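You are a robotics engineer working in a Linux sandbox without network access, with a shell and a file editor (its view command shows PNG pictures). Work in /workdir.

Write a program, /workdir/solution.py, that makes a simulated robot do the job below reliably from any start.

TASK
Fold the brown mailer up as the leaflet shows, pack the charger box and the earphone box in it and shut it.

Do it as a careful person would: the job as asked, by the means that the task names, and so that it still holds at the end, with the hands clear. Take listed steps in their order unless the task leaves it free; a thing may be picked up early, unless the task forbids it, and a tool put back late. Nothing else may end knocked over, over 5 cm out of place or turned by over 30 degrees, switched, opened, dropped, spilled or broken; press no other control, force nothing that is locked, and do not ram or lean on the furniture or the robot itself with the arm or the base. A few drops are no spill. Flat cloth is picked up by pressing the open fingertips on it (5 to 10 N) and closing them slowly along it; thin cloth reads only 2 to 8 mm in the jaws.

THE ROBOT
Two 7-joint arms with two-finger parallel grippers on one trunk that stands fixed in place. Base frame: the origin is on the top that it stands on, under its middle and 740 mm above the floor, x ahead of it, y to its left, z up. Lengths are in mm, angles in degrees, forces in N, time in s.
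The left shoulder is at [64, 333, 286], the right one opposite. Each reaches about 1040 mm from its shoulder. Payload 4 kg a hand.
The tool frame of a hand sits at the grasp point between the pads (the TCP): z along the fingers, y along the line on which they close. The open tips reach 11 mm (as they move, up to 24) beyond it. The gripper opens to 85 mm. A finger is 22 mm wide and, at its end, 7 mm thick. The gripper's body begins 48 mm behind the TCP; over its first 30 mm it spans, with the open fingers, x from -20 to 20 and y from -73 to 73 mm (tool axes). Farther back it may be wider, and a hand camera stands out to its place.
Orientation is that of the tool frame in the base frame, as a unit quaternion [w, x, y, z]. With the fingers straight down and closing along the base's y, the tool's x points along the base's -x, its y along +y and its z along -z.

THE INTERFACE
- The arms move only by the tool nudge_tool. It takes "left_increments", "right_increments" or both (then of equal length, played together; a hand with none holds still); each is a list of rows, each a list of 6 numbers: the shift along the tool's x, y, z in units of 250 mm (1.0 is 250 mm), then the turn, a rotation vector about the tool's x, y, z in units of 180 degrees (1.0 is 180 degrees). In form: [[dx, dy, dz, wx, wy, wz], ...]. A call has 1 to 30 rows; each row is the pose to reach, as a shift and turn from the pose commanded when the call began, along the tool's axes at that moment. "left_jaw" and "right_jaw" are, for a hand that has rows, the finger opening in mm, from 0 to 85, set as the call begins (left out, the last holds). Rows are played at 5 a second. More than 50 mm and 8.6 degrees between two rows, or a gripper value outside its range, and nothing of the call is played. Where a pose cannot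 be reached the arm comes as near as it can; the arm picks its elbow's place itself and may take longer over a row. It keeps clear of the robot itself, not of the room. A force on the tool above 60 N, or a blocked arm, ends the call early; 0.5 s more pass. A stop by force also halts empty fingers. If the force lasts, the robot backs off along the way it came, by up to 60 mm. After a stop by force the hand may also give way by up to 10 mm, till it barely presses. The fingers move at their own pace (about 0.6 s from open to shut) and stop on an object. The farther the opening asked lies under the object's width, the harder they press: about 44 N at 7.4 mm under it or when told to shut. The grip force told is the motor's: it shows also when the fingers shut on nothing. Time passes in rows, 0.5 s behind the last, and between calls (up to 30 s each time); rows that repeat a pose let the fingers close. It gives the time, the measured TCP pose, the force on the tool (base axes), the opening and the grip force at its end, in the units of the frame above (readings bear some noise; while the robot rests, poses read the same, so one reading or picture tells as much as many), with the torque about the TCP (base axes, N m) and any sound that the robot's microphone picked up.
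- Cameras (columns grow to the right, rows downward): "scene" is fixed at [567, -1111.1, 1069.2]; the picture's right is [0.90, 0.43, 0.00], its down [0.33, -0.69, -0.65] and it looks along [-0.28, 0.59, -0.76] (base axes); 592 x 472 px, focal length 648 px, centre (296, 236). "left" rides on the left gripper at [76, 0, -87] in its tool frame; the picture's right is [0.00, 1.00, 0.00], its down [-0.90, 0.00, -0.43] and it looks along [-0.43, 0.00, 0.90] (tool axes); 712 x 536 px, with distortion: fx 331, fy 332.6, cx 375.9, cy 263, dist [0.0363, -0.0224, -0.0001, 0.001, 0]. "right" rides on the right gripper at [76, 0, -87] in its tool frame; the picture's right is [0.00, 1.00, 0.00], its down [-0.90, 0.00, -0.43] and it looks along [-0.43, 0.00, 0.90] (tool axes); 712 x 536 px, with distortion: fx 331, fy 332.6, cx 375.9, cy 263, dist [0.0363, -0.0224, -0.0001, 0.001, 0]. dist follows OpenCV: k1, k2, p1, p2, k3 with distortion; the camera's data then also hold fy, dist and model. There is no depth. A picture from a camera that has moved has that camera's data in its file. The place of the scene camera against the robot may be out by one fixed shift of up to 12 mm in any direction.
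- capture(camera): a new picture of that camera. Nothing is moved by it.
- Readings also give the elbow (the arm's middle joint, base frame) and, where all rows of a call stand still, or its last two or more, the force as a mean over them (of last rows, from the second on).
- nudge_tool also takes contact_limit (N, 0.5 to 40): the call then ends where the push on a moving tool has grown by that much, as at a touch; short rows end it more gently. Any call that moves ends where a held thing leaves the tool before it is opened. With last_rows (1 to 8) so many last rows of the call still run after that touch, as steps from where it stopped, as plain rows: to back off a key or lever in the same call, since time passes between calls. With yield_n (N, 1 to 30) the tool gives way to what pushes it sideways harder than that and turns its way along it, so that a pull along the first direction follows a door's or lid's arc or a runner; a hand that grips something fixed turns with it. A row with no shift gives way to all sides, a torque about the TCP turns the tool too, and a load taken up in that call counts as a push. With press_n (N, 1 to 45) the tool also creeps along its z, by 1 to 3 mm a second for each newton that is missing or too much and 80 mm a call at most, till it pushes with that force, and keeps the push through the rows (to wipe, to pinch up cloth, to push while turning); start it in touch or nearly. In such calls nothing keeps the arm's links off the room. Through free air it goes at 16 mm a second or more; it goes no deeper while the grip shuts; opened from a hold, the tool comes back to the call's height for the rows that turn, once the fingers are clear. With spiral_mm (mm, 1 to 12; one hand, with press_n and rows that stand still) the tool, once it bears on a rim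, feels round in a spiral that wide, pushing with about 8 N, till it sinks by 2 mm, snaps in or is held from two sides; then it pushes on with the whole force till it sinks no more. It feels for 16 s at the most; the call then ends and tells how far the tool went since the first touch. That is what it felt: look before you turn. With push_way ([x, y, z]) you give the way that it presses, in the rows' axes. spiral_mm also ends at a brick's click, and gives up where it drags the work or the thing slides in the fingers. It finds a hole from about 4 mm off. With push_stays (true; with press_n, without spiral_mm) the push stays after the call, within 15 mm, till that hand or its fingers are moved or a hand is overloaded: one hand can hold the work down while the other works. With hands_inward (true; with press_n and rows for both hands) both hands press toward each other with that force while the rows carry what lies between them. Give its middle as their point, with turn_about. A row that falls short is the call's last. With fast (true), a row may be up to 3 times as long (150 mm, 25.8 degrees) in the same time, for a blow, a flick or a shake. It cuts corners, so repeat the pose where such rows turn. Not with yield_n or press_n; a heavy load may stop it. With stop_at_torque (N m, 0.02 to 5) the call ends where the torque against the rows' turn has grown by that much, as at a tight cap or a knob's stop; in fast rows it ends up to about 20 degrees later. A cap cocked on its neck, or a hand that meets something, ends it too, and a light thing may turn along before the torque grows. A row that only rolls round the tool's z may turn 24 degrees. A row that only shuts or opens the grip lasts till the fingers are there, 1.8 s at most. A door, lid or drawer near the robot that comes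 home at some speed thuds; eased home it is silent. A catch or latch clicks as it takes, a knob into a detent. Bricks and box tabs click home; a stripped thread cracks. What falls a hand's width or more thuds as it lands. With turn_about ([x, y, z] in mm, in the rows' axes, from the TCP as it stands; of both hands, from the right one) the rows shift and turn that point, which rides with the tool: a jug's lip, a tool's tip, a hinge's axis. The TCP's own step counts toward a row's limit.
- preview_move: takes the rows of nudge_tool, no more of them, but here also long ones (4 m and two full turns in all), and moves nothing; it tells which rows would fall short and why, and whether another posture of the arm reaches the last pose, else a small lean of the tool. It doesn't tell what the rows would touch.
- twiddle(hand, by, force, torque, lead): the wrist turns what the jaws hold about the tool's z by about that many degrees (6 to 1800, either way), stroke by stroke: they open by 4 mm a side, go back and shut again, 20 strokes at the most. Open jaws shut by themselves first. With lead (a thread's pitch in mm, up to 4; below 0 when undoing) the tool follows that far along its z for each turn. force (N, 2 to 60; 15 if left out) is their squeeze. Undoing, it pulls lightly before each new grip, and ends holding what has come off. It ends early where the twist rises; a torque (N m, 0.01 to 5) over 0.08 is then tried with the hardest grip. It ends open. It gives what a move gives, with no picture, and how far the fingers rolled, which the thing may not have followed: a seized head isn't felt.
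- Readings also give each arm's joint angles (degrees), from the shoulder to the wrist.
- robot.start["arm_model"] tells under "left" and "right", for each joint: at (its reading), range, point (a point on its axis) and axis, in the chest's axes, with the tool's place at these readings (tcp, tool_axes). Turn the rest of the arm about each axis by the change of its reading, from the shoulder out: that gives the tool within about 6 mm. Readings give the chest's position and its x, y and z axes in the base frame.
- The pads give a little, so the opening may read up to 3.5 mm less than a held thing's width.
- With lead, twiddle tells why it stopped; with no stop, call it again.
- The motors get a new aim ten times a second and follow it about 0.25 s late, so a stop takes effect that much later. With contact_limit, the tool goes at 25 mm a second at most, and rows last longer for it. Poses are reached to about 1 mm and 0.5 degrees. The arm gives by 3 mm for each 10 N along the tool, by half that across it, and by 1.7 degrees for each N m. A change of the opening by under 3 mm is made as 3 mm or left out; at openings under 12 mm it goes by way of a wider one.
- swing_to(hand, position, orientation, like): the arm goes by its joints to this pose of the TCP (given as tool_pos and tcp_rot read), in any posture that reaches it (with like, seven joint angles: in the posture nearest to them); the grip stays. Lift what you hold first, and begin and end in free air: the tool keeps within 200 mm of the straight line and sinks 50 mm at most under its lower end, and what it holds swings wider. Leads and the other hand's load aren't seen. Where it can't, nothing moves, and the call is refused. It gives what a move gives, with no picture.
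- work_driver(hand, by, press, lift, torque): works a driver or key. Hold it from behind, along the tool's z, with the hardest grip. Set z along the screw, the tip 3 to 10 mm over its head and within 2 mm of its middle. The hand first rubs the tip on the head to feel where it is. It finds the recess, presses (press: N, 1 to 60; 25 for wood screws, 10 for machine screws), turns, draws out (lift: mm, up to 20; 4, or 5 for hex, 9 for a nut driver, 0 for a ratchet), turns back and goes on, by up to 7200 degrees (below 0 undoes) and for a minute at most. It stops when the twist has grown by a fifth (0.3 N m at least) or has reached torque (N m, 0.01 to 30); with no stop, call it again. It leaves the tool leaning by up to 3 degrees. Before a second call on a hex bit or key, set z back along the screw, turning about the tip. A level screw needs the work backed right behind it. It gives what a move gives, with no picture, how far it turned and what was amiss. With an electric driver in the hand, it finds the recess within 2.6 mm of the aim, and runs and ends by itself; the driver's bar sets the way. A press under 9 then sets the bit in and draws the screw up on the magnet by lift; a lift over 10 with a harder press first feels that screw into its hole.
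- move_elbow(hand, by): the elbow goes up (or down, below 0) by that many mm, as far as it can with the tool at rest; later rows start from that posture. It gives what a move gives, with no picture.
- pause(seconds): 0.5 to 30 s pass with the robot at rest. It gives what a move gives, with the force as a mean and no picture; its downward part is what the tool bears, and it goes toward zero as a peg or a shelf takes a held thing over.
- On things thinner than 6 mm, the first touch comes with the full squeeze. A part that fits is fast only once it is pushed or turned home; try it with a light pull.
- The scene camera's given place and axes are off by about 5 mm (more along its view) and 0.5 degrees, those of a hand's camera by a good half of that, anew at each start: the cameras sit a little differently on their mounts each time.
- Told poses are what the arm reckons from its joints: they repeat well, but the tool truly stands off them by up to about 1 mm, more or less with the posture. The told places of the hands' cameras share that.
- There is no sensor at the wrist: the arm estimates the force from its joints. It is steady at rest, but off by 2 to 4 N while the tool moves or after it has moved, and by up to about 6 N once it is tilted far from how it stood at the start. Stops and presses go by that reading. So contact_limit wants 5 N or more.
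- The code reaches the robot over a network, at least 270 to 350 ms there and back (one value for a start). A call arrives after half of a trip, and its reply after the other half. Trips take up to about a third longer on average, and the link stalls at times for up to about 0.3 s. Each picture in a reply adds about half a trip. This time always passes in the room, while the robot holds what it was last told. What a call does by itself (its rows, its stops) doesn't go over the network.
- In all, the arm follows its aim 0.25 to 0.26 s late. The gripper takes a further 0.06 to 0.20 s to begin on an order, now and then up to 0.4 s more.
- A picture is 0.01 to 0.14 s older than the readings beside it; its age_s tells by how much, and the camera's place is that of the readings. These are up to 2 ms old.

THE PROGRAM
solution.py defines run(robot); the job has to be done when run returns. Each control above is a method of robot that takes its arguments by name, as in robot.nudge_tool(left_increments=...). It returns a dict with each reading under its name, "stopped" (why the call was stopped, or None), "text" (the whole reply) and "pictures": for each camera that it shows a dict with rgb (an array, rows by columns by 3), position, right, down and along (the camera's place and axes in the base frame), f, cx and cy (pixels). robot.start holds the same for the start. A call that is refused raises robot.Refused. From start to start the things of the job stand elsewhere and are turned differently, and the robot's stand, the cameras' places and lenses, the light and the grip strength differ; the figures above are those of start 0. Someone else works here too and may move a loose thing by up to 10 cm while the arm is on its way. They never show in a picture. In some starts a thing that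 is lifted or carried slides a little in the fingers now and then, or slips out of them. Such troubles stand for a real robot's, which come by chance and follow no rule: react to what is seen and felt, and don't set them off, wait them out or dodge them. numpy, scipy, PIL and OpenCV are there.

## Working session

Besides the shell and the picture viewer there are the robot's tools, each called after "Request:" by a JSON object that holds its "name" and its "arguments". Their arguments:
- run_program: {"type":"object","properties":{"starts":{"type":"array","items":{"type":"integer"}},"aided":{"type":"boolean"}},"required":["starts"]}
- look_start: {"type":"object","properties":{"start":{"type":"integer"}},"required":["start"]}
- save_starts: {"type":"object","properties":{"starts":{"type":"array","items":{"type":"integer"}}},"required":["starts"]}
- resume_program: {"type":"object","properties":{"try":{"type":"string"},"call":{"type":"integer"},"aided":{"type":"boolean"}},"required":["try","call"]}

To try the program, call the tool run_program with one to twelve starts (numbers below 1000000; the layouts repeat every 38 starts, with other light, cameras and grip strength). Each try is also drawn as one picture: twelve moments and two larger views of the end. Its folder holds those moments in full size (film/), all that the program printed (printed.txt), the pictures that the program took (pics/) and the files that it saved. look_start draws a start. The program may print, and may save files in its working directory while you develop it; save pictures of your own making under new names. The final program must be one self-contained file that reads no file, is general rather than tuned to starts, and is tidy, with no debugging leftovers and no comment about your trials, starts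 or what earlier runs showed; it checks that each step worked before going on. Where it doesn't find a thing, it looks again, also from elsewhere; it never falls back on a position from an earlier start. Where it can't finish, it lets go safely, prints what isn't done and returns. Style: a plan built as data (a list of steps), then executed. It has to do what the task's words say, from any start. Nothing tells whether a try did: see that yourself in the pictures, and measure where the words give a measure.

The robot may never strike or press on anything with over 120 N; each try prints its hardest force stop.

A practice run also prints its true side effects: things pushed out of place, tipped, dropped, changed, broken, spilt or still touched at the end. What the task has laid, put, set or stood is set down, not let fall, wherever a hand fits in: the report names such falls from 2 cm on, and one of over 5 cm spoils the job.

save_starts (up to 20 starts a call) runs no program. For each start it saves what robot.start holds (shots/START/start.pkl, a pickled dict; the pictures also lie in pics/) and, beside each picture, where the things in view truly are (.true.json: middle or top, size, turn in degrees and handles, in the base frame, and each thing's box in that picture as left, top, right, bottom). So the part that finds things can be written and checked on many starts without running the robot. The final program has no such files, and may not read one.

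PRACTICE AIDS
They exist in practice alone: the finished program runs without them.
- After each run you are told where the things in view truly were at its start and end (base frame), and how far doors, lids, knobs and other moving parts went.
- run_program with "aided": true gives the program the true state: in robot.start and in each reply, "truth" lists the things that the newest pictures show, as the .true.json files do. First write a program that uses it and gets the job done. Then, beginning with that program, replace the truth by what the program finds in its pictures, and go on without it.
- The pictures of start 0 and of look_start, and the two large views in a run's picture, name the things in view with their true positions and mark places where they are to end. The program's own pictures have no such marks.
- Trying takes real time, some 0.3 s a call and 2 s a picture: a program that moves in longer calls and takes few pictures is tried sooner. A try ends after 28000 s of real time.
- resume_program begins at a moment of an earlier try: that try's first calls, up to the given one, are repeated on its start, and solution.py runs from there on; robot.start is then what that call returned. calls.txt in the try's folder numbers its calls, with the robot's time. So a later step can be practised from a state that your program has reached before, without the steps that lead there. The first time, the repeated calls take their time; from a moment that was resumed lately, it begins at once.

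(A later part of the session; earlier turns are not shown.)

```bash
cd /workdir; cat src/p3_steps.py
```

```text
# ---------------------------------------------------------------- the steps of the job
# All poses here are in the mailer's frame.  One hand works, the other holds the card down.

@dataclass
class Stroke:
    keys: np.ndarray
    step: float = 12.0      # mm a row
    dwell: float = 0.0      # seconds to stay at its end
    bears: float = 0.0      # the force with which it bears on an edge of the card
    toward: float = 0.0     # the heading of that force
    exact: bool = False     # whether to make up at its end for what the arms give way
    tilt: float = 0.0       # by how much the holding hand raises the mailer's right end
    presses: float = 0.0    # the force with which it presses down at its end
    unless: tuple = None    # a panel and an angle: once that is reached, it is left out

    def __post_init__(self):
        self.keys = np.reshape(self.keys, (-1, 7))


@dataclass
class Fold:
    """A step that folds panels: the ways to work it, and where the card may be held."""
    name: str
    ways: list              # each a list of strokes that begins and ends in free air
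    holds: np.ndarray
    sets: dict              # the angles at which it leaves its panels
    goal: dict              # for the panels to check: the least angle, and a good one
    passes: list = ()       # angles on the way, of which the holding hand keeps clear
    spare: list = ()        # panels of which the working hand keeps clear
    line: tuple = None      # the heading of its hardest push, and how far aside it may be held
    slides: float = 0.0     # how far it may draw the mailer forward
    anew: object = None     # makes the step again for the folds that a failed attempt has left

    def prepare(self, before):
        """Work out which ways go with which holds, given the folds made before."""
        self.before, self.after = before, {**before, **self.sets}
        paths = [dense(np.concatenate([s.keys for s in way]), 14, 8) for way in self.ways]
        self.samples = samples_of(paths)
        holding = hand_balls(self.holds)
        coming = hand_balls(np.array([drawn_back(self.holds, by) for by in range(0, 81, 16)]))
        clear = np.min(
            [holding_gap(coming, self.holds, before, PANELS).min(0)]
            + [holding_gap(holding, self.holds, {**before, **angles}, PANELS)
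               for angles in (self.sets, *self.passes)], 0)
        self.fits = np.array([mutual_gap(hand_balls(path)[:, None], holding).min(0)
                              for path in paths]) - ARMS_APART
        if self.spare:
            states = before, {**before, "back wall": before["back wall"] - 10}
            gaps = [[min(hand_gap(hand_balls(path), folds, self.spare).min() for folds in states)]
                    for path in paths]
            self.fits = np.minimum(self.fits, 4 * np.array(gaps) - 6)
        aside = np.zeros(self.fits.shape)
        if self.line:
            offsets = turned(self.holds - np.array([way[1].keys[0] for way in self.ways])[:, None],
                             -self.line[0])[..., 1]
            aside = np.where(pinches(self.holds), 20, 36 * np.abs(offsets) / self.line[1])
        self.fits = np.minimum(self.fits, np.minimum(5 * clear + 5, 4 * (44 - aside)))
        ways, holds = self.fits.max(1) > 0, self.fits.max(0) > 0
        self.ways = [way for way, good in zip(self.ways, ways) if good]
        self.samples, self.holds = self.samples[ways], self.holds[holds]
        self.gain = max(1.0, AMPLE / self.fits.max())   # the best that there is counts as ample
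        self.fits = self.gain * self.fits[ways][:, holds]
        self.awkward = 0.05 * (2 * norm(self.samples[..., LEAN_X:JAW]).min(-1)[:, None]
                               + norm(self.holds[:, LEAN_X:JAW]) + aside[ways][:, holds])

    def rooms(self, scene, places):
        return best_ways(scene, self, places)[:, 0]


ARMS_APART = 14.0
HOLD_FORCE, HOLD_OPENING = 34.0, 44.0
GRIP_HEIGHT, GRIP_OPENING = 26.0, 34.0
WALL_BEND, WALL_DWELL = 148.0, 12.0     # a wall bent over this far springs back to upright


def samples_of(paths):
    """For each path, a few poses that stand for all of it."""
    marks = [hand_balls(path)[:, [0, -1]].reshape(len(path), -1) for path in paths]
    chosen = [[int(path[:, Z].argmin())] for path in paths]
    for _ in range(17):
        gaps = [norm(mark[:, None] - mark[some]).min(1) for mark, some in zip(marks, chosen)]
        if np.mean([gap.max() for gap in gaps]) < 58:
            break
        chosen = [some + [int(gap.argmax())] for gap, some in zip(gaps, chosen)]
    return np.array([path[sorted(some)] for path, some in zip(paths, chosen)])


def pinches(holds):
    return holds[..., JAW] == GRIP_OPENING


def backs(holds):
    return holds[..., JAW] == 0


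def holding_gap(balls, holds, folds, names):
    """The gap from a holding hand to the raised panels, but for the one that it holds."""
    raised = [name for name, outline in outlines(folds).items()
              if name in names and outline[:, 2].max() > 8]
    return np.min([hand_gap(balls, folds, [name])
                   + 99 * (pinches(holds) & (name == "front wall"))
                   + 8 * (backs(holds) & (name == "back wall")) for name in raised]
                  + [np.full(balls.shape[:-2], 99.0)], 0)


def drawn_back(poses, by):
    """The same poses, drawn back along the tool."""
    poses = poses.copy()
    poses[..., :3] += by * hand_axes(poses)[..., 2, :]
    return poses


def holds_at(spots, leans=None, opening=HOLD_OPENING):
    """Poses that set both parted fingertips on the card, with the hand leaning all ways."""
    leans = leans or [(lean, toward) for lean in (0, 16, 30)
                      for toward in range(0, 360 if lean else 180, 30)]
    return np.array([pose(u, v, 8 * sin(lean) - 1, toward + yaw, lean, toward, opening)
                     for u, v in spots for lean, toward in leans for yaw in (0, 180)])


def grips_on(name, spots, leans):
    """Poses that pinch the upright front wall or flap, leaning along it."""
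    v = PANELS[name].hinge[1]
    return np.array([pose(u, v, GRIP_HEIGHT, yaw, lean, 0, GRIP_OPENING) for u in spots
                     for lean in leans for yaw in (0, 180)])


def holds_in_tray(s):
    """Pinches on the front wall, toward one end of the tray."""
    return grips_on("front wall", (0, s * 25, s * 52), s * np.array([-24, -12, 0, 12, 24, 36]))


def tilted(hold, angle):
    """A pinch on the front wall, moved so that it tips the mailer up on one end."""
    rise = (hold[X] + 120 * np.sign(angle)) * sin(angle)
    return shifted(hold, x=-hold[Z] * sin(angle), z=rise) - angle * np.eye(7)[LEAN_X]


def pressing(hand, hold, depth):
    """The pose to ask for so that the arm, giving way by that depth, bears straight down."""
    outward = hold[:2] - SHOULDER[hand][:2]
    return shifted(hold, *(-0.3 * depth * outward / norm(outward)), -depth)


@dataclass
class Blade:
    """The shut fingers set across a crease; they touch the card with their inner edge."""
    origin: tuple           # a point of the crease
    outward: float
    camera_out: bool
    along: float            # lean along the crease

    def at(self, out, z, lean=0.0):
        """The pose with that edge so far out from the crease, the hand leaning outward."""
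        tilt = turned(stack(lean, self.along), self.outward)
        key = stack(0, 0, 0, self.outward + (0 if self.camera_out else 180),
                    tilt[..., 0], tilt[..., 1], 0)
        across = hand_axes(key)[..., 0, :] * (1 if self.camera_out else -1)
        edge = to_base(np.array([*self.origin, self.outward]), stack(out, 0, z))
        tip = edge + 11 * across + UP * 7 * abs(sin(self.along))
        return key * np.ones(tip.shape[:-1] + (1,)) + np.pad(tip, [(0, 0)] * (tip.ndim - 1) + [(0, 4)])

    def on(self, angle, radius, lean=0.0):
        """The pose with that edge on the underside of a panel folded to that angle."""
        return self.at(*underside(angle, radius), lean)


def underside(angle, radius):
    return (radius * cos(angle) + CARD / 2 * sin(angle),
            radius * sin(angle) + CARD / 2 * (1 - cos(angle)))


def blades(origins, outward, alongs=(-20, 0, 20)):
    return [Blade(origin, outward, camera_out, along) for origin in origins
            for camera_out in (True, False) for along in alongs]


def pick_up(name, blade, length, force):
    """Strokes that lift a flat panel by friction, let it sink back and get the fingers under."""
    turn = np.r_[0, 0, 0, 0, 1, 2, 4, np.arange(7, 39, 3.5)]
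    clear = length + 10
    return [Stroke([blade.at(clear, 45), blade.at(clear, 10)], 30),
            Stroke([blade.at(clear, -1), blade.at(length, -1)], 4),
            Stroke(shifted(blade.on(turn, length), z=-1), bears=force, toward=blade.outward + 180,
                   unless=(name, 10)),
            Stroke([blade.at(clear, 16), blade.at(clear, 2), blade.at(length - 3, 2)], 10)]


def crease(name, blade, length, force, most, dwell, lean):
    """Fold a flat panel over to that angle and let it spring back."""
    rising, over = np.arange(20, 91, 10), np.linspace(90, most, 10)
    out, z = underside(rising, length)
    back = np.linspace(most, 80, 6)
    leaning = lambda angle: lean * np.clip((angle - 80) / 50, 0, 1)
    return pick_up(name, blade, length, force) + [
        Stroke(np.r_[blade.at(out - 2, z - 14), blade.on(over, length - 13, leaning(over))],
               12, dwell, exact=True),
        Stroke(np.r_[blade.on(back, length - 13, leaning(back)),
                     [blade.at(length, length - 13), blade.at(length, length + 30)]], 18)]


def crease_step(name, length, force, spots, most, dwell, rest, goal, held):
    panel = PANELS[name]
    origins = [(u, panel.hinge[Y]) for u in spots]
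    ways = [crease(name, blade, length, force, most, dwell, lean)
            for blade in blades(origins, panel.outward) for lean in (0, 18)[:1 + (most > 120)]]
    return Fold(name, ways, holds_at(held), {name: rest}, {name: goal},
                [{name: 120}, {name: most}], line=(panel.outward, 32))


def flap_step():
    return crease_step("flap", 56, 13, (-35, 0, 35), 108, 0, 55, (30, 40),
                       [(u, 145) for u in (-30, 0, 30)])


def front_step():
    step = crease_step("front wall", 62.5, 14, (-60, -32, 32, 60), WALL_BEND, WALL_DWELL, 90,
                       (65, 80), [(u, 25) for u in (-60, -30, 0, 30, 60)])
    step.sets.update({f"{side} front ear": -15 for side in SIDES})
    return step


def holds_on_sides():
    """Holds on the flat side panels, beyond the sweep of the wings."""
    return np.concatenate([
        holds_at([(s * 168, 0), (s * 188, 0)], [(0, 0)] + [
            (lean, 90 - 90 * s + turn) for lean in (14, 28) for turn in (-45, 0, 45)], 62)
        for s in SIDES.values()])


def raise_step(folds=FLAT):
    """Draw the lid up by its flap, so that the back wall stays raised."""
    ways, raised = [], folds["back wall"]
    for s, along, yaw in itertools.product(SIDES.values(), (-24, -12, 0, 12), (0, 180)):
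        def grip(angle, jaw=0.0):
            lean = -0.25 * np.asarray(angle, float)
            return stack(s * 50, 56.5 + 171.5 * cos(angle) + GRIP_HEIGHT * sin(lean),
                         171.5 * sin(angle) + GRIP_HEIGHT * cos(lean), yaw, s * along, lean, jaw)
        start, end = grip(raised, GRIP_OPENING), grip(50, GRIP_OPENING)
        edge = shifted(drawn_back(start, 16), y=28)
        ways.append([Stroke([drawn_back(edge, 42), edge, start], 15), Stroke(grip(raised)),
                     Stroke(grip(np.linspace(raised + 8, 98, 11)), 14, 4),
                     Stroke(grip([82, 66, 50]), 20), Stroke(end), Stroke(drawn_back(end, 60), 20)])
    return Fold("lid", ways, holds_on_sides(), {"back wall": 48, "flap": 45}, {"back wall": (30, 36)},
                [{"back wall": 98}], line=(90, 135), anew=raise_step)


def back_step():
    """Get behind the back wall and push it over, lid and all."""
    turn = np.linspace(75, WALL_BEND, 10)
    push, radial = stack(0, -sin(turn), cos(turn)), stack(0, cos(turn), sin(turn))
    ways = []
    for s, along, yaw in itertools.product(SIDES.values(), (-24, -12, 0, 12), (0, 180)):
        arc = stack(0, 0, 0, yaw, s * along, np.interp(turn, (85, WALL_BEND), (34, 10)), 0)
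        arc = touching(arc, [s * 72, 56.5, CARD / 2] + 52 * radial, push)
        behind = shifted(arc[0], y=62, z=-26)
        ways.append([Stroke([shifted(behind, y=45, z=45), behind], 25),
                     Stroke(arc, 12, WALL_DWELL, exact=True),
                     Stroke([*arc[::-1], shifted(arc[0], y=30, z=45)], 16)])
    sets = {"back wall": 90, **{f"{side} back ear": -15 for side in SIDES}}
    return Fold("back wall", ways, holds_on_sides(), sets, {"back wall": (70, 80)},
                [{"back wall": angle} for angle in (70, 110, 130, WALL_BEND)], line=(90, 120))


FINGERS = np.array([(x, y, h) for x in (-11, 11) for y, h in
                    ((7, 0), (-7, 0), (13, 6), (-13, 6), (13, 30), (-13, 30))], float)


def touching(poses, spots, ways):
    """These poses, moved so that the shut fingers push the card that way at those spots."""
    width = (FINGERS @ hand_axes(poses) * ways[..., None, :]).sum(-1).max(-1) + CARD / 2
    poses[..., :3] = spots - ways * width[..., None]
    return poses


def swing_step(name, radius, height, dwell, goal, spare):
    """Push an ear or a wing round its upright crease."""
    hinge = PANELS[name].hinge
    s, e = np.sign(hinge[X]), -1 if "front" in name else 1
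    turn = np.r_[0, 0, np.arange(30, 150, 20), 162]
    radius = np.interp(turn, (0, 90), (radius + 7, radius))
    push = stack(-s * sin(turn), -e * cos(turn), 0)
    spot = stack(hinge[X] + s * radius * cos(turn), e * (56.5 - radius * sin(turn)), height)
    spot[0] -= 34 * push[0]
    out, along = 90 - 90 * s, -90 * e
    swing = lambda share: np.interp(turn, (20, 150), (out, out + share * wrap(along - out)))
    leans = [(0, 0), (18, out), (18, 90), (18, -90), (20, swing(1)), (28, swing(1))]
    arcs = [pose(0 * turn, 0, 0, yaw, lean, toward)
            for yaw in range(0, 360, 45) for lean, toward in leans]
    arcs += [pose(0, 0, 0, swing(roll) + yaw, np.interp(turn, (30, 110), leans), swing(share))
             for leans in ((30, 24), (38, 26), (45, 32)) for share in (0.75, 1)
             for roll in (0.5, 1) for yaw in (-25, 0, 25)]
    ways = []
    for arc in arcs:
        arc = touching(arc, spot, push)
        away = shifted(arc[4], s * 8)
        ways.append([Stroke([drawn_back(arc[0], 65), arc[0]], 30), Stroke(arc, 12, dwell),
                     Stroke([*arc[:4:-1], away, drawn_back(away, 65)], 20)])
    return Fold(name, ways, holds_in_tray(-s), {name: 90}, {name: goal}, spare=spare)


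def ear_step(side, end):
    return swing_step(f"{side} {end} ear", 36, {"front": 27, "back": 16}[end], 2, (55, 70),
                      ["lid", "flap", f"{side} wing"])


def wing_step(side):
    return swing_step(f"{side} wing", 42, 116, 8, (70, 82), ["lid", "flap"])


def side_step(side):
    """Get under a side, crease it, roll it over the ears and press its tabs into their slots."""
    s, ways = SIDES[side], []
    for (yaw, forward), lean in itertools.product(((-90, 14), (-90, 22), (90, 30)), (18, 26)):
        def shut(*path):
            """Poses of the shut fingers: u, z and the lean outward."""
            u, z, out = np.array(path, float).T
            v = np.interp(z, (30, 70), (-6, -26))
            return stack(s * u, v, z + 11 * sin(forward) - 2, yaw, s * out, -forward, 0)

        def astride(*path):
            """Poses of the parted fingers: the outer tip's u and z, the lean, the opening."""
            u, z, out, jaw = np.array(path, float).T
            keys = shut(*zip(u - jaw / 2 * cos(out), z + jaw / 2 * sin(out), out))
            return drawn_back(with_jaw(keys, jaw), -shortfall(jaw)[:, None])

        beside, behind, pushed = (pose(s * u, v, 128, yaw, 28, 90 - 90 * s)
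                                  for u, v in ((205, 110), (120, 126), (120, 47)))
        upright = [Stroke([shifted(beside, y=-90), beside, shifted(behind, s * 30, 14), behind], 28),
                   Stroke(pushed, 14, 1),
                   Stroke([shifted(pushed, y=36), shifted(beside, y=-20), shifted(beside, y=-90)], 22)]
        creasing = [
            Stroke(shut((275, 70, lean), (262, 7, lean)), 25),
            Stroke(shut((229, 7, lean), (227, 18, lean)), 10, tilt=6.5 * s),
            Stroke(shut((208, 38, lean), (158, 90, lean), (125, 101, 18), (94, 102, 14), (69, 92, 6),
                        (54, 72, 0), (50, 54, 0), (49, 31, 0), (54, 19, 0)), 12, 3),
            Stroke(shut((48, 34, 0), (48, 70, 0), (70, 100, 8), (120, 112, 18), (165, 115, 30)), 22)]
        ways.append([
            *(replace(stroke, unless=(f"{side} outer wall", 22)) for stroke in upright + creasing),
            *upright,
            Stroke(astride((189, 98, 35, 53))),
            Stroke(astride((151, 43, 35, 53), (128, 48, 30, 53), (112, 48, 22, 53), (102, 46, 12, 53),
                           (101, 25, 0, 53), (101, 11, 0, 53), (101, 10, 0, 38), (101, 9, 0, 24)), 11),
            Stroke(shut((95.5, 8, 0))),
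            Stroke(astride((110, 9, 0, 30), (110, 82, 0, 30)), 16),
            Stroke(shut((94, 80, 0), (94, 69, 0)), 6, presses=34),
            Stroke(drawn_back(shut((94, 69, 0)), 50), 20)])
    names = [f"{side} {part}" for part in ("outer wall", "wall top", "inner wall")]
    return Fold(f"{side} side", ways, holds_in_tray(-s), dict.fromkeys(names, 90),
                {names[0]: (78, 78)}, spare=["front wall", "lid", "flap"])


def shortfall(opening):
    """By how much parted fingertips fall short of shut ones."""
    return 13 * (opening / 85) ** 2.2


def backstops():
    """Poses that set the shut fingers behind the back wall."""
    leans = [(lean, toward) for lean in (26, 38) for toward in range(30, 151, 30)]
    keys = np.array([pose(u, 0, 0, yaw, *lean) for u in (-50, 0, 50) for lean in leans
                     for yaw in range(0, 360, 45)])
    return touching(keys, stack(keys[:, X], 57, 42), np.array([[0.0, -1.0, 0.0]]))


def on_lid(lid, radius):
    """The v and z of the lid's outer face at that distance from its crease."""
    return stack(56.5 - radius * sin(lid) + CARD / 2 * cos(lid),
                 64.4 + radius * cos(lid) + CARD / 2 * sin(lid))


def shut_step(folds={"lid": 0.0, "flap": 45.0}):
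    """Set the fingers astride the lid and its flap, tuck that in and press the lid home."""
    opening, lid, flap = 60.0, min(folds["lid"], 48), folds["flap"]
    lids = np.r_[lid, np.linspace(lid, 54, 7), 59, 66]
    total = lids + np.r_[flap, np.interp(range(7), (0, 1, 3, 6), (flap, 66, 90, 115)), 115, 113]
    outer = stack(cos(total), sin(total))
    front = (on_lid(lids, 109.5) - CARD / 2 * stack(cos(lids), sin(lids))
             + 41 * turned(outer, 90) + CARD / 2 * outer)
    front[0] += 30 * outer[0]
    under = ((on_lid(lids, 0) - front) * stack(cos(lids), sin(lids))).sum(-1)
    lean = np.maximum(lids - np.degrees(np.arccos(np.clip(under / opening, -1, 1))), -8)
    rear = np.r_[front + opening * stack(cos(lean), sin(lean)),
                 on_lid(np.array([69, 75, 83, 91.5]), np.array([70, 80, 80, 80]))]
    lean = np.r_[lean, 6, 4, 2, 0]
    middle = rear - opening / 2 * stack(cos(lean), sin(lean))
    ways = []
    for u, along, yaw in itertools.product((-40, 0, 40), (-14, 0, 14), (0, 180)):
        keys = stack(u, middle[:, 0], middle[:, 1] + 11 * abs(sin(along)), yaw, along, -lean, opening)
        keys = drawn_back(keys, -shortfall(opening))
        ways.append([Stroke([drawn_back(keys[0], 30), keys[0]], 25), Stroke(keys[1:-6], 10),
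                     Stroke(keys[-6:], 7, 15, exact=True), Stroke(shifted(keys[-1], y=-20, z=75), 10)])
    return Fold("shut", ways, backstops(), {"lid": 90, "flap": 90}, {"lid": (80, 84)},
                line=(90, 30), slides=35, anew=shut_step)


BOX_OPENING = 74.0
BOX_GRIPS = np.array([stack(along, 0, 5 + 0.3 * abs(side), yaw, lean, side, BOX_OPENING)
                      for along in (0, -14, 14, -27, 27) for lean in (0, -12, 12, -24, 24, -36, 36)
                      for side in (0, -10, 10) for yaw in (0, 180)])
LEVEL = np.array([1, 1, 1, 1, 1, 0, 1])     # a box that is gripped aslant comes to sit square
LOAD_RADIUS = 11.0


def load_of(name, grip):
    """Points all round a held box, along the hand's axes."""
    half = BOXES[name] / 2 - [7, 7, 0]
    points = np.array([(x, y, 1) for x in np.linspace(-1, 1, 5) for y in (-1, 0, 1)]) * half
    return (points - grip[:3]) @ hand_axes(grip).T


class Pack:
    """A step that sets a box down in the tray, lengthwise from front to back."""
    grips = np.array([pose(along, 0, 5.5, 0, lean, 0, BOX_OPENING)
                      for along, lean in ((0, 25), (-3, 29), (5, 20))])
    anew = None

    def __init__(self, name, u, aside=None):
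        self.name, self.u, self.aside = name, u, aside

    def strokes(self, grip):
        """Lower the box, let it go and, if another is to follow, push it aside."""
        width = BOXES[self.name][1]
        down = with_jaw(shifted(placed(np.array([self.u, 0.0, -90.0]), grip), z=CARD), 0)
        over, home = shifted(down, y=-3, z=76), shifted(down, y=6)
        free = with_jaw(home, width + 8)
        way = [Stroke([shifted(over, y=-50, z=6), over], 15),
               Stroke([shifted(down, y=-3, z=45), shifted(down, z=8), down, home], 7),
               Stroke(free), Stroke(shifted(free, y=-8, z=32), 12)]
        if self.aside:
            start, end = (shifted(down, edge - width / 2 - 13 - self.u, 3)
                          for edge in (self.u - 7, self.aside))
            way += [Stroke([shifted(start, z=26), start, end, shifted(end, -8)], 8)]
        last = way[-1].keys[-1]
        return way + [Stroke([shifted(last, y=-12, z=45), shifted(last, y=-60, z=95)], 20)]

    def prepare(self, before):
        self.before = self.after = before
        paths = [dense(np.concatenate([s.keys for s in self.strokes(grip)]), 14, 8)
                 for grip in self.grips]
        self.samples = samples_of(paths)

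    def in_tray(self, scene, places):
        """At each place of the mailer, the room that each hand has in the tray with each grip."""
        rooms = np.array([scene.reach(hand, placed(places[:, None, None], self.samples))[1].min(-1)
                          for hand in HANDS]).swapaxes(0, 1)
        lying = lying_room(scene, places, card_points(self.before))
        return np.minimum(rooms, np.minimum(2 * lying + 6, AMPLE)[:, None, None]) - [0, 1, 2]

    def rooms(self, scene, places):
        rooms = in_chunks(lambda some: self.in_tray(scene, some), places, 500)
        if self.name in scene.boxes:
            taking = np.array([packing_room(scene, hand, self.name).max(0) for hand in HANDS])
            rooms = np.minimum(rooms, taking) if taking.max() > 0 else rooms
        return rooms.max((1, 2))


def make_plan(scene):
    """The steps of the job.  First comes whichever edge is easier to raise: it is the handle."""
    edges = [flap_step(), front_step()]
    for step in edges:
        step.prepare(FLAT)
    flap, front = (plan_shove(scene, step)[0] for step in edges)
    steps = [
        *([front_step(), flap_step()] if front < flap else [flap_step(), front_step()]),
        raise_step(), back_step(),
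        ear_step("right", "back"), ear_step("right", "front"), side_step("right"),
        ear_step("left", "back"), ear_step("left", "front"), side_step("left"),
        wing_step("left"), wing_step("right"),
        Pack("charger box", 24, aside=48), Pack("earphone box", -26),
        shut_step()]
    folds = FLAT
    for step in steps:
        step.prepare(folds)
        folds = step.after
    return steps
```

```bash
cd /workdir; cat src/p5_vision.py
```

```text
# ---------------------------------------------------------------- seeing

CAMERAS = ("scene", *HANDS)
FLAW_SPREAD = {"scene": np.array([8, 8, 10, 0.5, 0.5, 0.5]),       # how far cameras may sit off
               **dict.fromkeys(HANDS, np.array([2.5, 2.5, 3.5, 0.3, 0.3, 0.3]))}
ROUND = np.arange(0.0, 360.0, 30.0)
FINGER_LINKS = [(k, k + 1) for k in (0, 1, 2, 3, 5, 6, 7, 8)] + [(3, 8), (4, 9)]


def blurred(image, sigma):
    return cv2.GaussianBlur(image, (0, 0), sigma)


def ramp(values, low, high):
    return np.clip(2 * (values - low) / (high - low) - 1, -1, 1)


def looked_up(image, pixels, how=cv2.INTER_LINEAR):
    """The image's values at those pixels, and zero outside it."""
    count = pixels.size // 2
    spots = np.resize(np.float32(pixels.clip(-9, 9999)), (count // 1000 + 1, 1000, 2))
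    values = cv2.remap(image, spots, None, how).reshape(-1, *image.shape[2:])
    return values[:count].reshape(pixels.shape[:-1] + image.shape[2:])


def robot_balls(reading, poses):
    """Balls, (x, y, z, radius) each, that fill the outline of the whole robot."""
    rods = [(np.r_[a, r], np.r_[b, r]) for a, b, r in STAND]
    for hand in HANDS:
        balls = np.c_[hand_balls(poses[hand]), RADII[:IN_HAND]]
        elbow = np.r_[reading[hand + "_elbow"], 58]
        rods += [(balls[a], balls[b]) for a, b in FINGER_LINKS] + [(ball, ball) for ball in balls]
        rods += [(balls[-1], elbow), (elbow, np.r_[SHOULDER[hand], 58])]
    return np.concatenate([np.linspace(a, b, int(3 * norm(b - a) / a[3]) + 1) for a, b in rods])


class View:
    """A picture, with its camera's place and how far each pixel sees past the robot."""

    def __init__(self, camera, picture, balls, flaws):
        self.camera, self.flaws = camera, flaws
        self.position = np.array(picture["position"], float)
        self.axes = np.array([picture[axis] for axis in ("right", "down", "along")], float)
        self.focal = np.array([picture["f"], picture.get("fy", picture["f"])])
        self.centre = np.array([picture["cx"], picture["cy"]])
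        self.dist = picture.get("dist", np.zeros(5))
        self.rgb = np.asarray(picture["rgb"], np.float32) + 2
        self.free = np.full(self.rgb.shape[:2], 9999, np.float32)
        self.hide(balls)

    def hide(self, balls):
        """Count what lies behind these balls as unseen."""
        offsets = balls[:, :3] - self.position
        distance = norm(offsets)
        rows = np.flatnonzero((distance > 1.25 * balls[:, 3]) & (offsets @ self.axes[2] > 0.3 * distance))
        rows = rows[np.argsort(-distance[rows])]
        rims = stack(cos(ROUND), sin(ROUND)) @ np.linalg.svd(offsets[rows, None])[2][:, 1:]
        rims = self.project(balls[rows, None, :3] + balls[rows, None, 3:] * rims)[0]
        free = np.full_like(self.free, 9999)
        for rim, near in zip(np.int32(rims.clip(-3000, 3000)), (distance - balls[:, 3])[rows]):
            cv2.fillConvexPoly(free, rim, float(near))
        self.free = np.minimum(self.free, free)

    def project(self, points):
        """The pixels at which points show, and their distances."""
        flaw = self.flaws[self.camera]
        axes = self.axes.T @ cv2.Rodrigues(np.radians(flaw[3:]))[0]
        p = (points - self.position) @ axes - flaw[:3]
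        x, y = np.moveaxis(p[..., :2] / np.maximum(p[..., 2:], 1.0), -1, 0)
        k1, k2, p1, p2, k3 = self.dist
        r = np.minimum(x * x + y * y, 2.3)
        gain = 1 + r * (k1 + r * (k2 + r * k3)) + 2 * (p1 * y + p2 * x).clip(-0.01, 0.01)
        return self.centre + self.focal * stack(x * gain + p2 * r, y * gain + p1 * r), norm(p)

    def shows(self, points):
        pixels, distance = self.project(points)
        return pixels, looked_up(self.free, pixels, cv2.INTER_NEAREST) > distance

    def develop(self, grey):
        """Work out what each pixel looks like, given the camera's colour for plain grey."""
        rgb = self.rgb / grey
        red, green, blue = np.moveaxis(np.log(blurred(rgb, 1.5)), -1, 0)
        slope = np.hypot(*np.gradient(np.log(blurred(rgb.mean(-1), 1.0) + 15)))
        brown = ramp(red - green, 0.04, 0.11)
        teal = ramp(green - red, 0.1, 0.3)
        printed = ramp(blurred(np.float32(slope > 0.02), 3.0), 0.1, 0.6)
        self.looks = {
            "brown": brown, "teal": teal, "grey": ramp((red + green) / 2 - blue, 0.07, 0.02),
            "printed white": np.minimum(printed, -np.maximum(brown, teal))}
        self.tones = {"card": blurred(rgb[..., 0] - rgb[..., 2], 1.0) / 45,
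                      "colour": 2 * np.log(blurred(rgb, 0.8) + 15)}


def plain_grey(views):
    """A camera's colour for the table: the least yellow of what lies round the robot."""
    ground = stack(*np.meshgrid(np.arange(-200, 500, 6), np.arange(-500, 500, 6)), 0)
    colours = []
    for view in views:
        pixels, shown = view.shows(ground)
        colours.append(looked_up(blurred(view.rgb, 2.5), pixels[shown]))
    colours = np.log(np.concatenate(colours).clip(1))
    colours = colours[colours[:, 1] > np.percentile(colours[:, 1], 40)]
    tints = colours - colours[:, 1:2]
    yellow = tints[:, 0] / 2 - tints[:, 2]
    return np.float32(np.exp(np.median(tints[yellow <= np.percentile(yellow, 35)], 0)))


def evidence(views, look, points):
    """How much points have that look in the views that show them, from -1 to 1."""
    total, count = 0.0, 0.3
    for view in views:
        pixels, shown = view.shows(points)
        total, count = total + shown * looked_up(view.looks[look], pixels), count + shown
    return np.float32(total / count)


def search(views, look, inside, outside, centre, reach, turns, step):
    """Places round a centre, and how well a thing with that look inside alone fits each."""
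    points = np.r_[inside, outside]
    weights = np.r_[np.ones(len(inside)) / len(inside), -np.ones(len(outside)) / len(outside)]
    half, margin = int(reach / step), int(norm(points[:, :2]).max() / step) + 1
    count = 2 * half + 1
    line = step * np.arange(-half - margin, half + margin + 1)
    x, y = np.meshgrid(centre[0] + line, centre[1] + line, indexing="ij")
    layers = {z: evidence(views, look, stack(x, y, z)) for z in set(points[:, 2])}
    scores = np.zeros((len(turns), count, count), np.float32)
    for score, turn in zip(scores, turns):
        cells = np.round(turned(points, turn) / step).astype(int) + margin
        for (i, j), z, weight in zip(cells, points[:, 2], np.float32(weights)):
            score += weight * layers[z][i:i + count, j:j + count]
    kept = np.s_[margin:-margin, margin:-margin]
    best = scores.argmax(0)
    return stack(x[kept], y[kept], np.asarray(turns)[best]).reshape(-1, 3), scores.max(0).ravel()


def along_sides(corners, spacing):
    """Points along a polygon's sides, and each side's direction."""
    points, ways = [], []
    for a, b in zip(corners, np.roll(corners, -1, 0)):
        count = int(np.ceil(norm(b - a) / spacing))
        points += [a + (b - a) * (k + 0.5) / count for k in range(count)]
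        ways += [(b - a) / norm(b - a) for _ in range(count)]
    return np.array(points), np.array(ways)


def rectangle(half, z):
    return np.array([(x * half[0], y * half[1], z) for x, y in ((1, 1), (-1, 1), (-1, -1), (1, -1))])


def lattice(half, counts, z):
    x, y = np.meshgrid(*(np.linspace(-h, h, n) for h, n in zip(half, counts)))
    return stack(x.ravel(), y.ravel(), z)


class Solid:
    """The edges of a stiff thing's faces.  Its state is its place."""
    tone = "colour"

    def __init__(self, faces, spacing):
        rows = [(*point, *way, *np.cross(face[1] - face[0], face[2] - face[1]))
                for face in faces for point, way in zip(*along_sides(face, spacing))]
        self.points, self.ways, self.normals = np.split(np.array(rows), 3, 1)

    def frame(self, place):
        return to_base(place * [0, 0, 1], np.eye(3)), place * [1, 1, 0]

    def edges(self, state):
        axes, origin = self.frame(state)
        return self.points @ axes + origin, self.ways @ axes

    def open_to(self, state, eye):
        axes, origin = self.frame(state)
        return (((eye - origin) @ axes.T - self.points) * self.normals).sum(-1) > 0


class Held(Solid):
    """A box in a hand.  Its state is the grip: the hand's pose in the box's frame."""

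    def __init__(self, name, hand_pose):
        super().__init__(box_faces(name), 6)
        self.hand_pose = hand_pose

    def frame(self, grip):
        axes = hand_axes(grip).T @ hand_axes(self.hand_pose)
        return axes, self.hand_pose[:3] - grip[:3] @ axes


def box_faces(name, rise=0.0):
    top, foot = (rectangle(BOXES[name] / 2, rise + z) for z in (BOXES[name][2], 0))
    return [top] + [np.array([top[k], top[k - 1], foot[k - 1], foot[k]]) for k in range(4)]


class Card:
    """The edges of both faces of the mailer.  Its state is its place and its folds."""
    tone = "card"

    def __init__(self):
        rows = []
        for index, (name, panel) in enumerate(PANELS.items()):
            for point, way in zip(*along_sides(panel.outline, 9)):
                out = np.cross(way, UP)
                out *= np.sign(out @ (point - panel.outline.mean(0)))
                across = [k for k, (other, next_to) in enumerate(PANELS.items())
                          if other != name and next_to.gap(point + 0.6 * out) < 0.1 - CARD / 2]
                joined = [max(k, index) for k in across if name == PANELS[NAMES[k]].parent
                          or panel.parent == NAMES[k]]
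                if joined or not across:
                    rows += [(index, max(joined, default=0), face, *point, *way, *out)
                             for face in (1, -1)]
        rows = np.array(rows)
        self.panel, self.crease, self.face = rows[:, :3].astype(int).T
        self.points, self.ways, self.outs = np.split(rows[:, 3:], 3, 1)

    def frames(self, state):
        frames = list(panel_frames(dict(zip(NAMES, state[3:]))).values())[1:]
        return (np.array(part)[self.panel] for part in zip(*frames))

    def local(self, state):
        matrices, shifts = self.frames(state)
        mitre = np.tan(np.radians(state[3:].clip(-100, 100) / 2))[self.crease, None]
        points = self.points + CARD / 2 * self.face[:, None] * (UP - mitre * self.outs)
        return (np.einsum("nij,nj->ni", matrices, points) + shifts,
                np.einsum("nij,nj->ni", matrices, self.ways), matrices[:, :, 2] * self.face[:, None])

    def edges(self, state):
        points, ways, _ = self.local(state)
        return to_base(state[:3], points), to_base(state[:3] * [0, 0, 1], ways)

    def open_to(self, state, eye):
        points, _, normals = self.local(state)
        eye = to_local(state[:3], eye)
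        facing = ((eye - points) * normals).sum(-1) > 0
        facing &= (self.crease == 0) | (np.abs(state[3:][self.crease]) > 25)
        facing[facing] = ~behind_card(points[facing], eye, dict(zip(NAMES, state[3:])))
        return facing


NAMES = list(PANELS)
MAILER = Card()
PROFILE = np.linspace(-1, 1, 25)


def matches(view, shape, state, reach):
    """Where a view shows the shape's edges, within that reach of where they are expected.

    Gives the edge points looked for, the pixels found, their normals, the pixels a mm and
    how clear each is.
    """
    points, ways = shape.edges(state)
    pixels, distance = view.project(points)
    along = view.project(points + ways)[0] - pixels
    scale = view.focal[0] / distance
    normals = turned(along, 90) / np.maximum(norm(along), 1e-6)[:, None]
    width = np.clip(reach * scale, 3, 48)[:, None]
    ends = pixels[:, None] + (width * [-1.1, 0, 1.1])[..., None] * normals[:, None]
    clear = (looked_up(view.free, ends, cv2.INTER_NEAREST) > distance[:, None]).all(-1)
    rows = np.flatnonzero(clear & (norm(along) > 0.3 * scale) & shape.open_to(state, view.position))
    pixels, normals, along, width = pixels[rows], normals[rows], along[rows], width[rows]
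    line = pixels[:, None] + (width * PROFILE)[..., None] * normals[:, None]
    half = np.maximum(width / 12, 1.2)[..., None] * normals[:, None]
    rise = np.mean([looked_up(view.tones[shape.tone], line + by * along[:, None] + half)
                    - looked_up(view.tones[shape.tone], line + by * along[:, None] - half)
                    for by in (-3, -1, 1, 3)], 0)
    rise = norm(rise.reshape(len(rows), len(PROFILE), -1)) if len(rows) else width * PROFILE
    peaks = (rise[:, 1:-1] >= rise[:, :-2]) & (rise[:, 1:-1] >= rise[:, 2:])
    worth = peaks * rise[:, 1:-1] * np.exp(-PROFILE[1:-1] ** 2)
    top, each = worth.argmax(-1) + 1, np.arange(len(rows))
    before, peak, after = (rise[each, top + k] for k in (-1, 0, 1))
    fine = np.clip((after - before) / np.maximum(4 * peak - 2 * (before + after), 1e-6), -1, 1)
    found = line[each, top] + fine[:, None] * width / 12 * normals
    return rows, found, normals, scale[rows], (ramp(worth.max(-1), 0.05, 0.16) + 1) / 2


@dataclass
class Fit:
    state: np.ndarray
    doubt: np.ndarray       # the standard error of each figure of the state
    sought: np.ndarray      # for each edge point, in how many views it was looked for
    met: np.ndarray         # and in how many it was found

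    def share(self, rows=Ellipsis):
        return self.met[rows].sum() / (self.sought[rows].sum() + 2)

    def score(self):
        return (self.met - 0.45 * self.sought).sum()


def align(views, shape, guess, spread, reaches, cameras=()):
    """Fit a shape's state to the edges in the views; those cameras' flaws are fitted too."""
    free, flaws = np.flatnonzero(spread), views[0].flaws
    scales = np.concatenate([spread[free], *(FLAW_SPREAD[camera] for camera in cameras)])
    figures = np.concatenate([0 * free, *(flaws[camera] for camera in cameras)]) / scales

    def state_of(figures):
        change, state = figures * scales, guess.astype(float)
        state[free] += change[:len(free)]
        flaws.update(zip(cameras, change[len(free):].reshape(-1, 6)))
        return state

    def misses(figures):
        points = shape.edges(state_of(figures))[0]
        return np.concatenate([((view.project(points[rows])[0] - found) * normals).sum(-1)
                               for view, (rows, found, normals, _, _) in zip(views, seen)])

    for reach in reaches:
        seen = [matches(view, shape, state_of(figures), reach) for view in views]
        rows, _, _, scale, clarity = (np.concatenate(part) for part in zip(*seen))
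        noise = np.hypot(0.4, max(0.6, reach / 5) * scale)
        miss = misses(figures) / noise
        slopes = np.array([(misses(figures + 0.01 * unit) / noise - miss) / 0.01
                           for unit in np.eye(len(figures))])
        change = np.zeros(len(figures))
        for _ in range(6):
            agree = clarity / (1 + ((miss + change @ slopes) / 2) ** 2) ** 2
            weighted = slopes * agree / 6
            stiffness = weighted @ slopes.T + np.eye(len(figures))
            change = -np.linalg.solve(stiffness, weighted @ miss + figures)
        figures = figures + change
    doubt = np.zeros(len(guess))
    doubt[free] = (np.sqrt(np.diag(np.linalg.inv(stiffness))) * scales)[:len(free)]
    count = len(shape.points)
    return Fit(state_of(figures), doubt, np.bincount(rows, minlength=count),
               np.bincount(rows, agree, count))


def board(half, heights):
    """Points on the leaflet's board."""
    points = np.array([(x, 0, z) for z in heights for x in np.multiply(half, LEAFLET[0])], float)
    points[:, 1] = points[:, 2] * np.tan(np.radians(LEAFLET_RAKE)) - LEAFLET[1]
    return points


def find_table(views):
    inside, outside = (along_sides(rectangle(TABLE + by, 0), 45)[0] for by in (-22, 22))
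    places, scores = search(views, "grey", np.r_[inside, lattice(TABLE - 90, (16, 8), 0)], outside,
                            (0, 0), 640, np.arange(-90, 90, 2.0), 12)
    bases = np.array([SHOULDER[hand] for hand in HANDS])
    scores[(np.abs(to_local(places[:, None], bases)[..., :2]) > TABLE + 30).any((1, 2))] = -9
    fit = align(views, Solid([rectangle(TABLE, 0)], 25), places[scores.argmax()],
                np.array([15, 15, 1.5]), (25, 14, 8))
    return fit.state if fit.share() > 0.25 and fit.doubt[:2].max() < 12 else None


def find_leaflet(views, table):
    """The table, turned so that the leaflet stands toward its +y edge, and the leaflet."""
    columns, rows = np.array([-0.64, 0, 0.64]), np.array([42, 120, 196])      # of its drawings
    drawings = board(np.r_[columns - 0.08, columns + 0.08], np.r_[rows - 9, rows + 9])
    paper = np.r_[board((-0.95, -0.32, 0.32, 0.95), np.r_[rows, 84, 160]), board(columns, (84, 160))]
    shape = Solid([board((-1, 1), (0, LEAFLET[2]))[[0, 1, 3, 2]]], 12)
    found = []
    for side in (table, table + [0, 0, 180]):
        middle = to_base(side, np.array([0, 230.0, 0]))
        places, scores = search(views, "grey", paper, drawings, middle, 560,
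                                side[2] + np.arange(-33, 34, 3.0), 7)
        scores[(np.abs(to_local(side, places)[:, :2] - [0, 230]) > [560, 90]).any(-1)] = -9
        fit = align(views, shape, places[scores.argmax()], np.array([8, 8, 2]), (12, 8, 5))
        found.append((scores.max() + fit.share(), side, fit.state))
    merit, side, place = max(found, key=lambda choice: choice[0])
    return (side, place) if merit > 1.05 else (table, None)


def card_patches(folds, spacing):
    """For each panel, points all over it."""
    flat = stack(*np.meshgrid(np.arange(-230, 231, spacing), np.arange(-119, 286, spacing)), CARD / 2)
    frames = panel_frames(folds)
    return [flat[panel.gap(flat) <= -CARD / 2] @ frames[name][0].T + frames[name][1]
            for name, panel in PANELS.items()]


def find_card(views, folds, centre, reach, turns):
    """The place at which the mailer, so folded, covers the most that is brown."""
    points = np.concatenate(card_patches(folds, 19))
    points[:, 2] = 2 + 12 * np.round(points[:, 2] / 12)
    places, scores = search(views, "brown", points, points[:0], centre, reach, turns, 6)
    return places[scores.argmax()] if scores.max() > 0.25 else None


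def fold_spreads(folds):
    """How far each fold may be off its last known angle."""
    rolled = [side for side in SIDES if folds[f"{side} outer wall"] > 78]
    spreads = {name: 5.0 for name in PANELS}
    for name, outline in outlines(folds).items():
        if outline[:, 2].max() < 8 or (name.endswith(("wall", "top")) and name.split()[0] in rolled):
            spreads[name] = 1.5
    return {**spreads, "floor": 0.0}


def fit_card(views, place, folds, loose=()):
    """The mailer as the views show it near that place; the loose panels may be well off."""
    spreads = {**fold_spreads(folds), **dict.fromkeys(loose, 12.0)}
    return align(views, MAILER, np.r_[place, list(folds.values())],
                 np.r_[5, 5, 2.5, list(spreads.values())], (12, 9, 6, 4, 3))


def folds_of(fit):
    return dict(zip(NAMES, fit.state[3:]))


def read_card(views, place, folds, guesses):
    """The best fit for these guesses at the folds, with ill-fitting panels tried elsewhere."""
    fit = max((fit_card(views, place, {**folds, **guess}, guess) for guess in guesses), key=Fit.score)
    for name in NAMES[1:]:
        rows = np.isin(MAILER.panel, [k for k, other in enumerate(NAMES) if hangs_on(other, name)])
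        if fit.sought[rows].sum() > 14 and fit.share(rows) < 0.4 and fit.share() > 0.2:
            folds = folds_of(fit)
            best = max((fit_card(views, fit.state[:3], {**folds, name: folds[name] + turn}, [name])
                        for turn in (-27, -11, 11, 27)), key=Fit.score)
            fit = best if best.score() > fit.score() + 5 else fit
    return fit


def hangs_on(name, other):
    return name == other or (name != "floor" and hangs_on(PANELS[name].parent, other))


BOX_STARTS = [(0, 0), (0, -20), (0, 20), (-18, 0), (18, 0), (0, 90)]     # shift along it, turn


def find_box(views, name, centre, reach, allowed, rise=0.0):
    """The place of a box that lies flat at that height, or None."""
    half, top = BOXES[name][:2] / 2, BOXES[name][2] + rise
    look = "teal" if name == "earphone box" else "printed white"
    inside = np.r_[lattice(half - 7, (7, 4), top), lattice(half - 7, (5, 3), rise)]
    places, scores = search(views, look, inside, along_sides(rectangle(half + 26, top / 2), 30)[0],
                            centre, reach, np.arange(0, 180, 10.0), 4)
    scores[~allowed(places)] = -9
    shape, fits = Solid(box_faces(name, rise), 6), []
    for _ in range(3):
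        place, score = places[scores.argmax()], scores.max()
        scores[norm(places[:, :2] - place[:2]) < 45] = -9
        for along, turn in BOX_STARTS * bool(score > 0.2):
            guess = place + np.r_[along * cos(place[2]), along * sin(place[2]), turn]
            fit = align(views, shape, guess, np.array([10, 10, 15]), (12, 10, 7, 5, 3))
            fits.append((fit.share() + 0.3 * score, fit))
            if fit.share() > 0.8:
                break
    merit, fit = max(fits, key=lambda choice: choice[0], default=(0, None))
    log('   box', name, np.round([100*f[0] for f in fits]), fit and round(fit.share(), 2), fit and fit.doubt)
    return fit.state if merit > 0.85 else None


class Eyes:
    """Takes pictures, and keeps what has been learnt about the cameras."""

    def __init__(self, arms):
        self.arms = arms
        self.flaws = {camera: np.zeros(6) for camera in CAMERAS}
        self.greys = {}

    def views_of(self, reply):
        balls = robot_balls(self.arms.reading, {hand: self.arms.measured(hand) for hand in HANDS})
        return [View(camera, picture, balls, self.flaws) for camera, picture in reply["pictures"].items()]

    def capture(self, *cameras):
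        return [view for camera in cameras
                for view in self.views_of(self.arms.robot.capture(camera=camera))]

    def balance(self, views):
        self.greys = {camera: plain_grey([view for view in views if view.camera == camera])
                      for camera in CAMERAS}

    def developed(self, views, scene):
        for view in views:
            view.develop(self.greys[view.camera])
        if scene.leaflet is not None:
            hide(views, to_base(scene.leaflet, board(np.linspace(-1, 1, 22), range(0, 266, 17))), 16)
        return views


def hide(views, points, radius):
    for view in views:
        view.hide(np.c_[points, np.full(len(points), radius)])


def hide_card(views, scene):
    """Count what lies behind the raised panels as unseen."""
    points = np.concatenate(card_patches(scene.folds, 7))
    hide(views, to_base(scene.mailer, points[points[:, 2] > 22]), 5)
```

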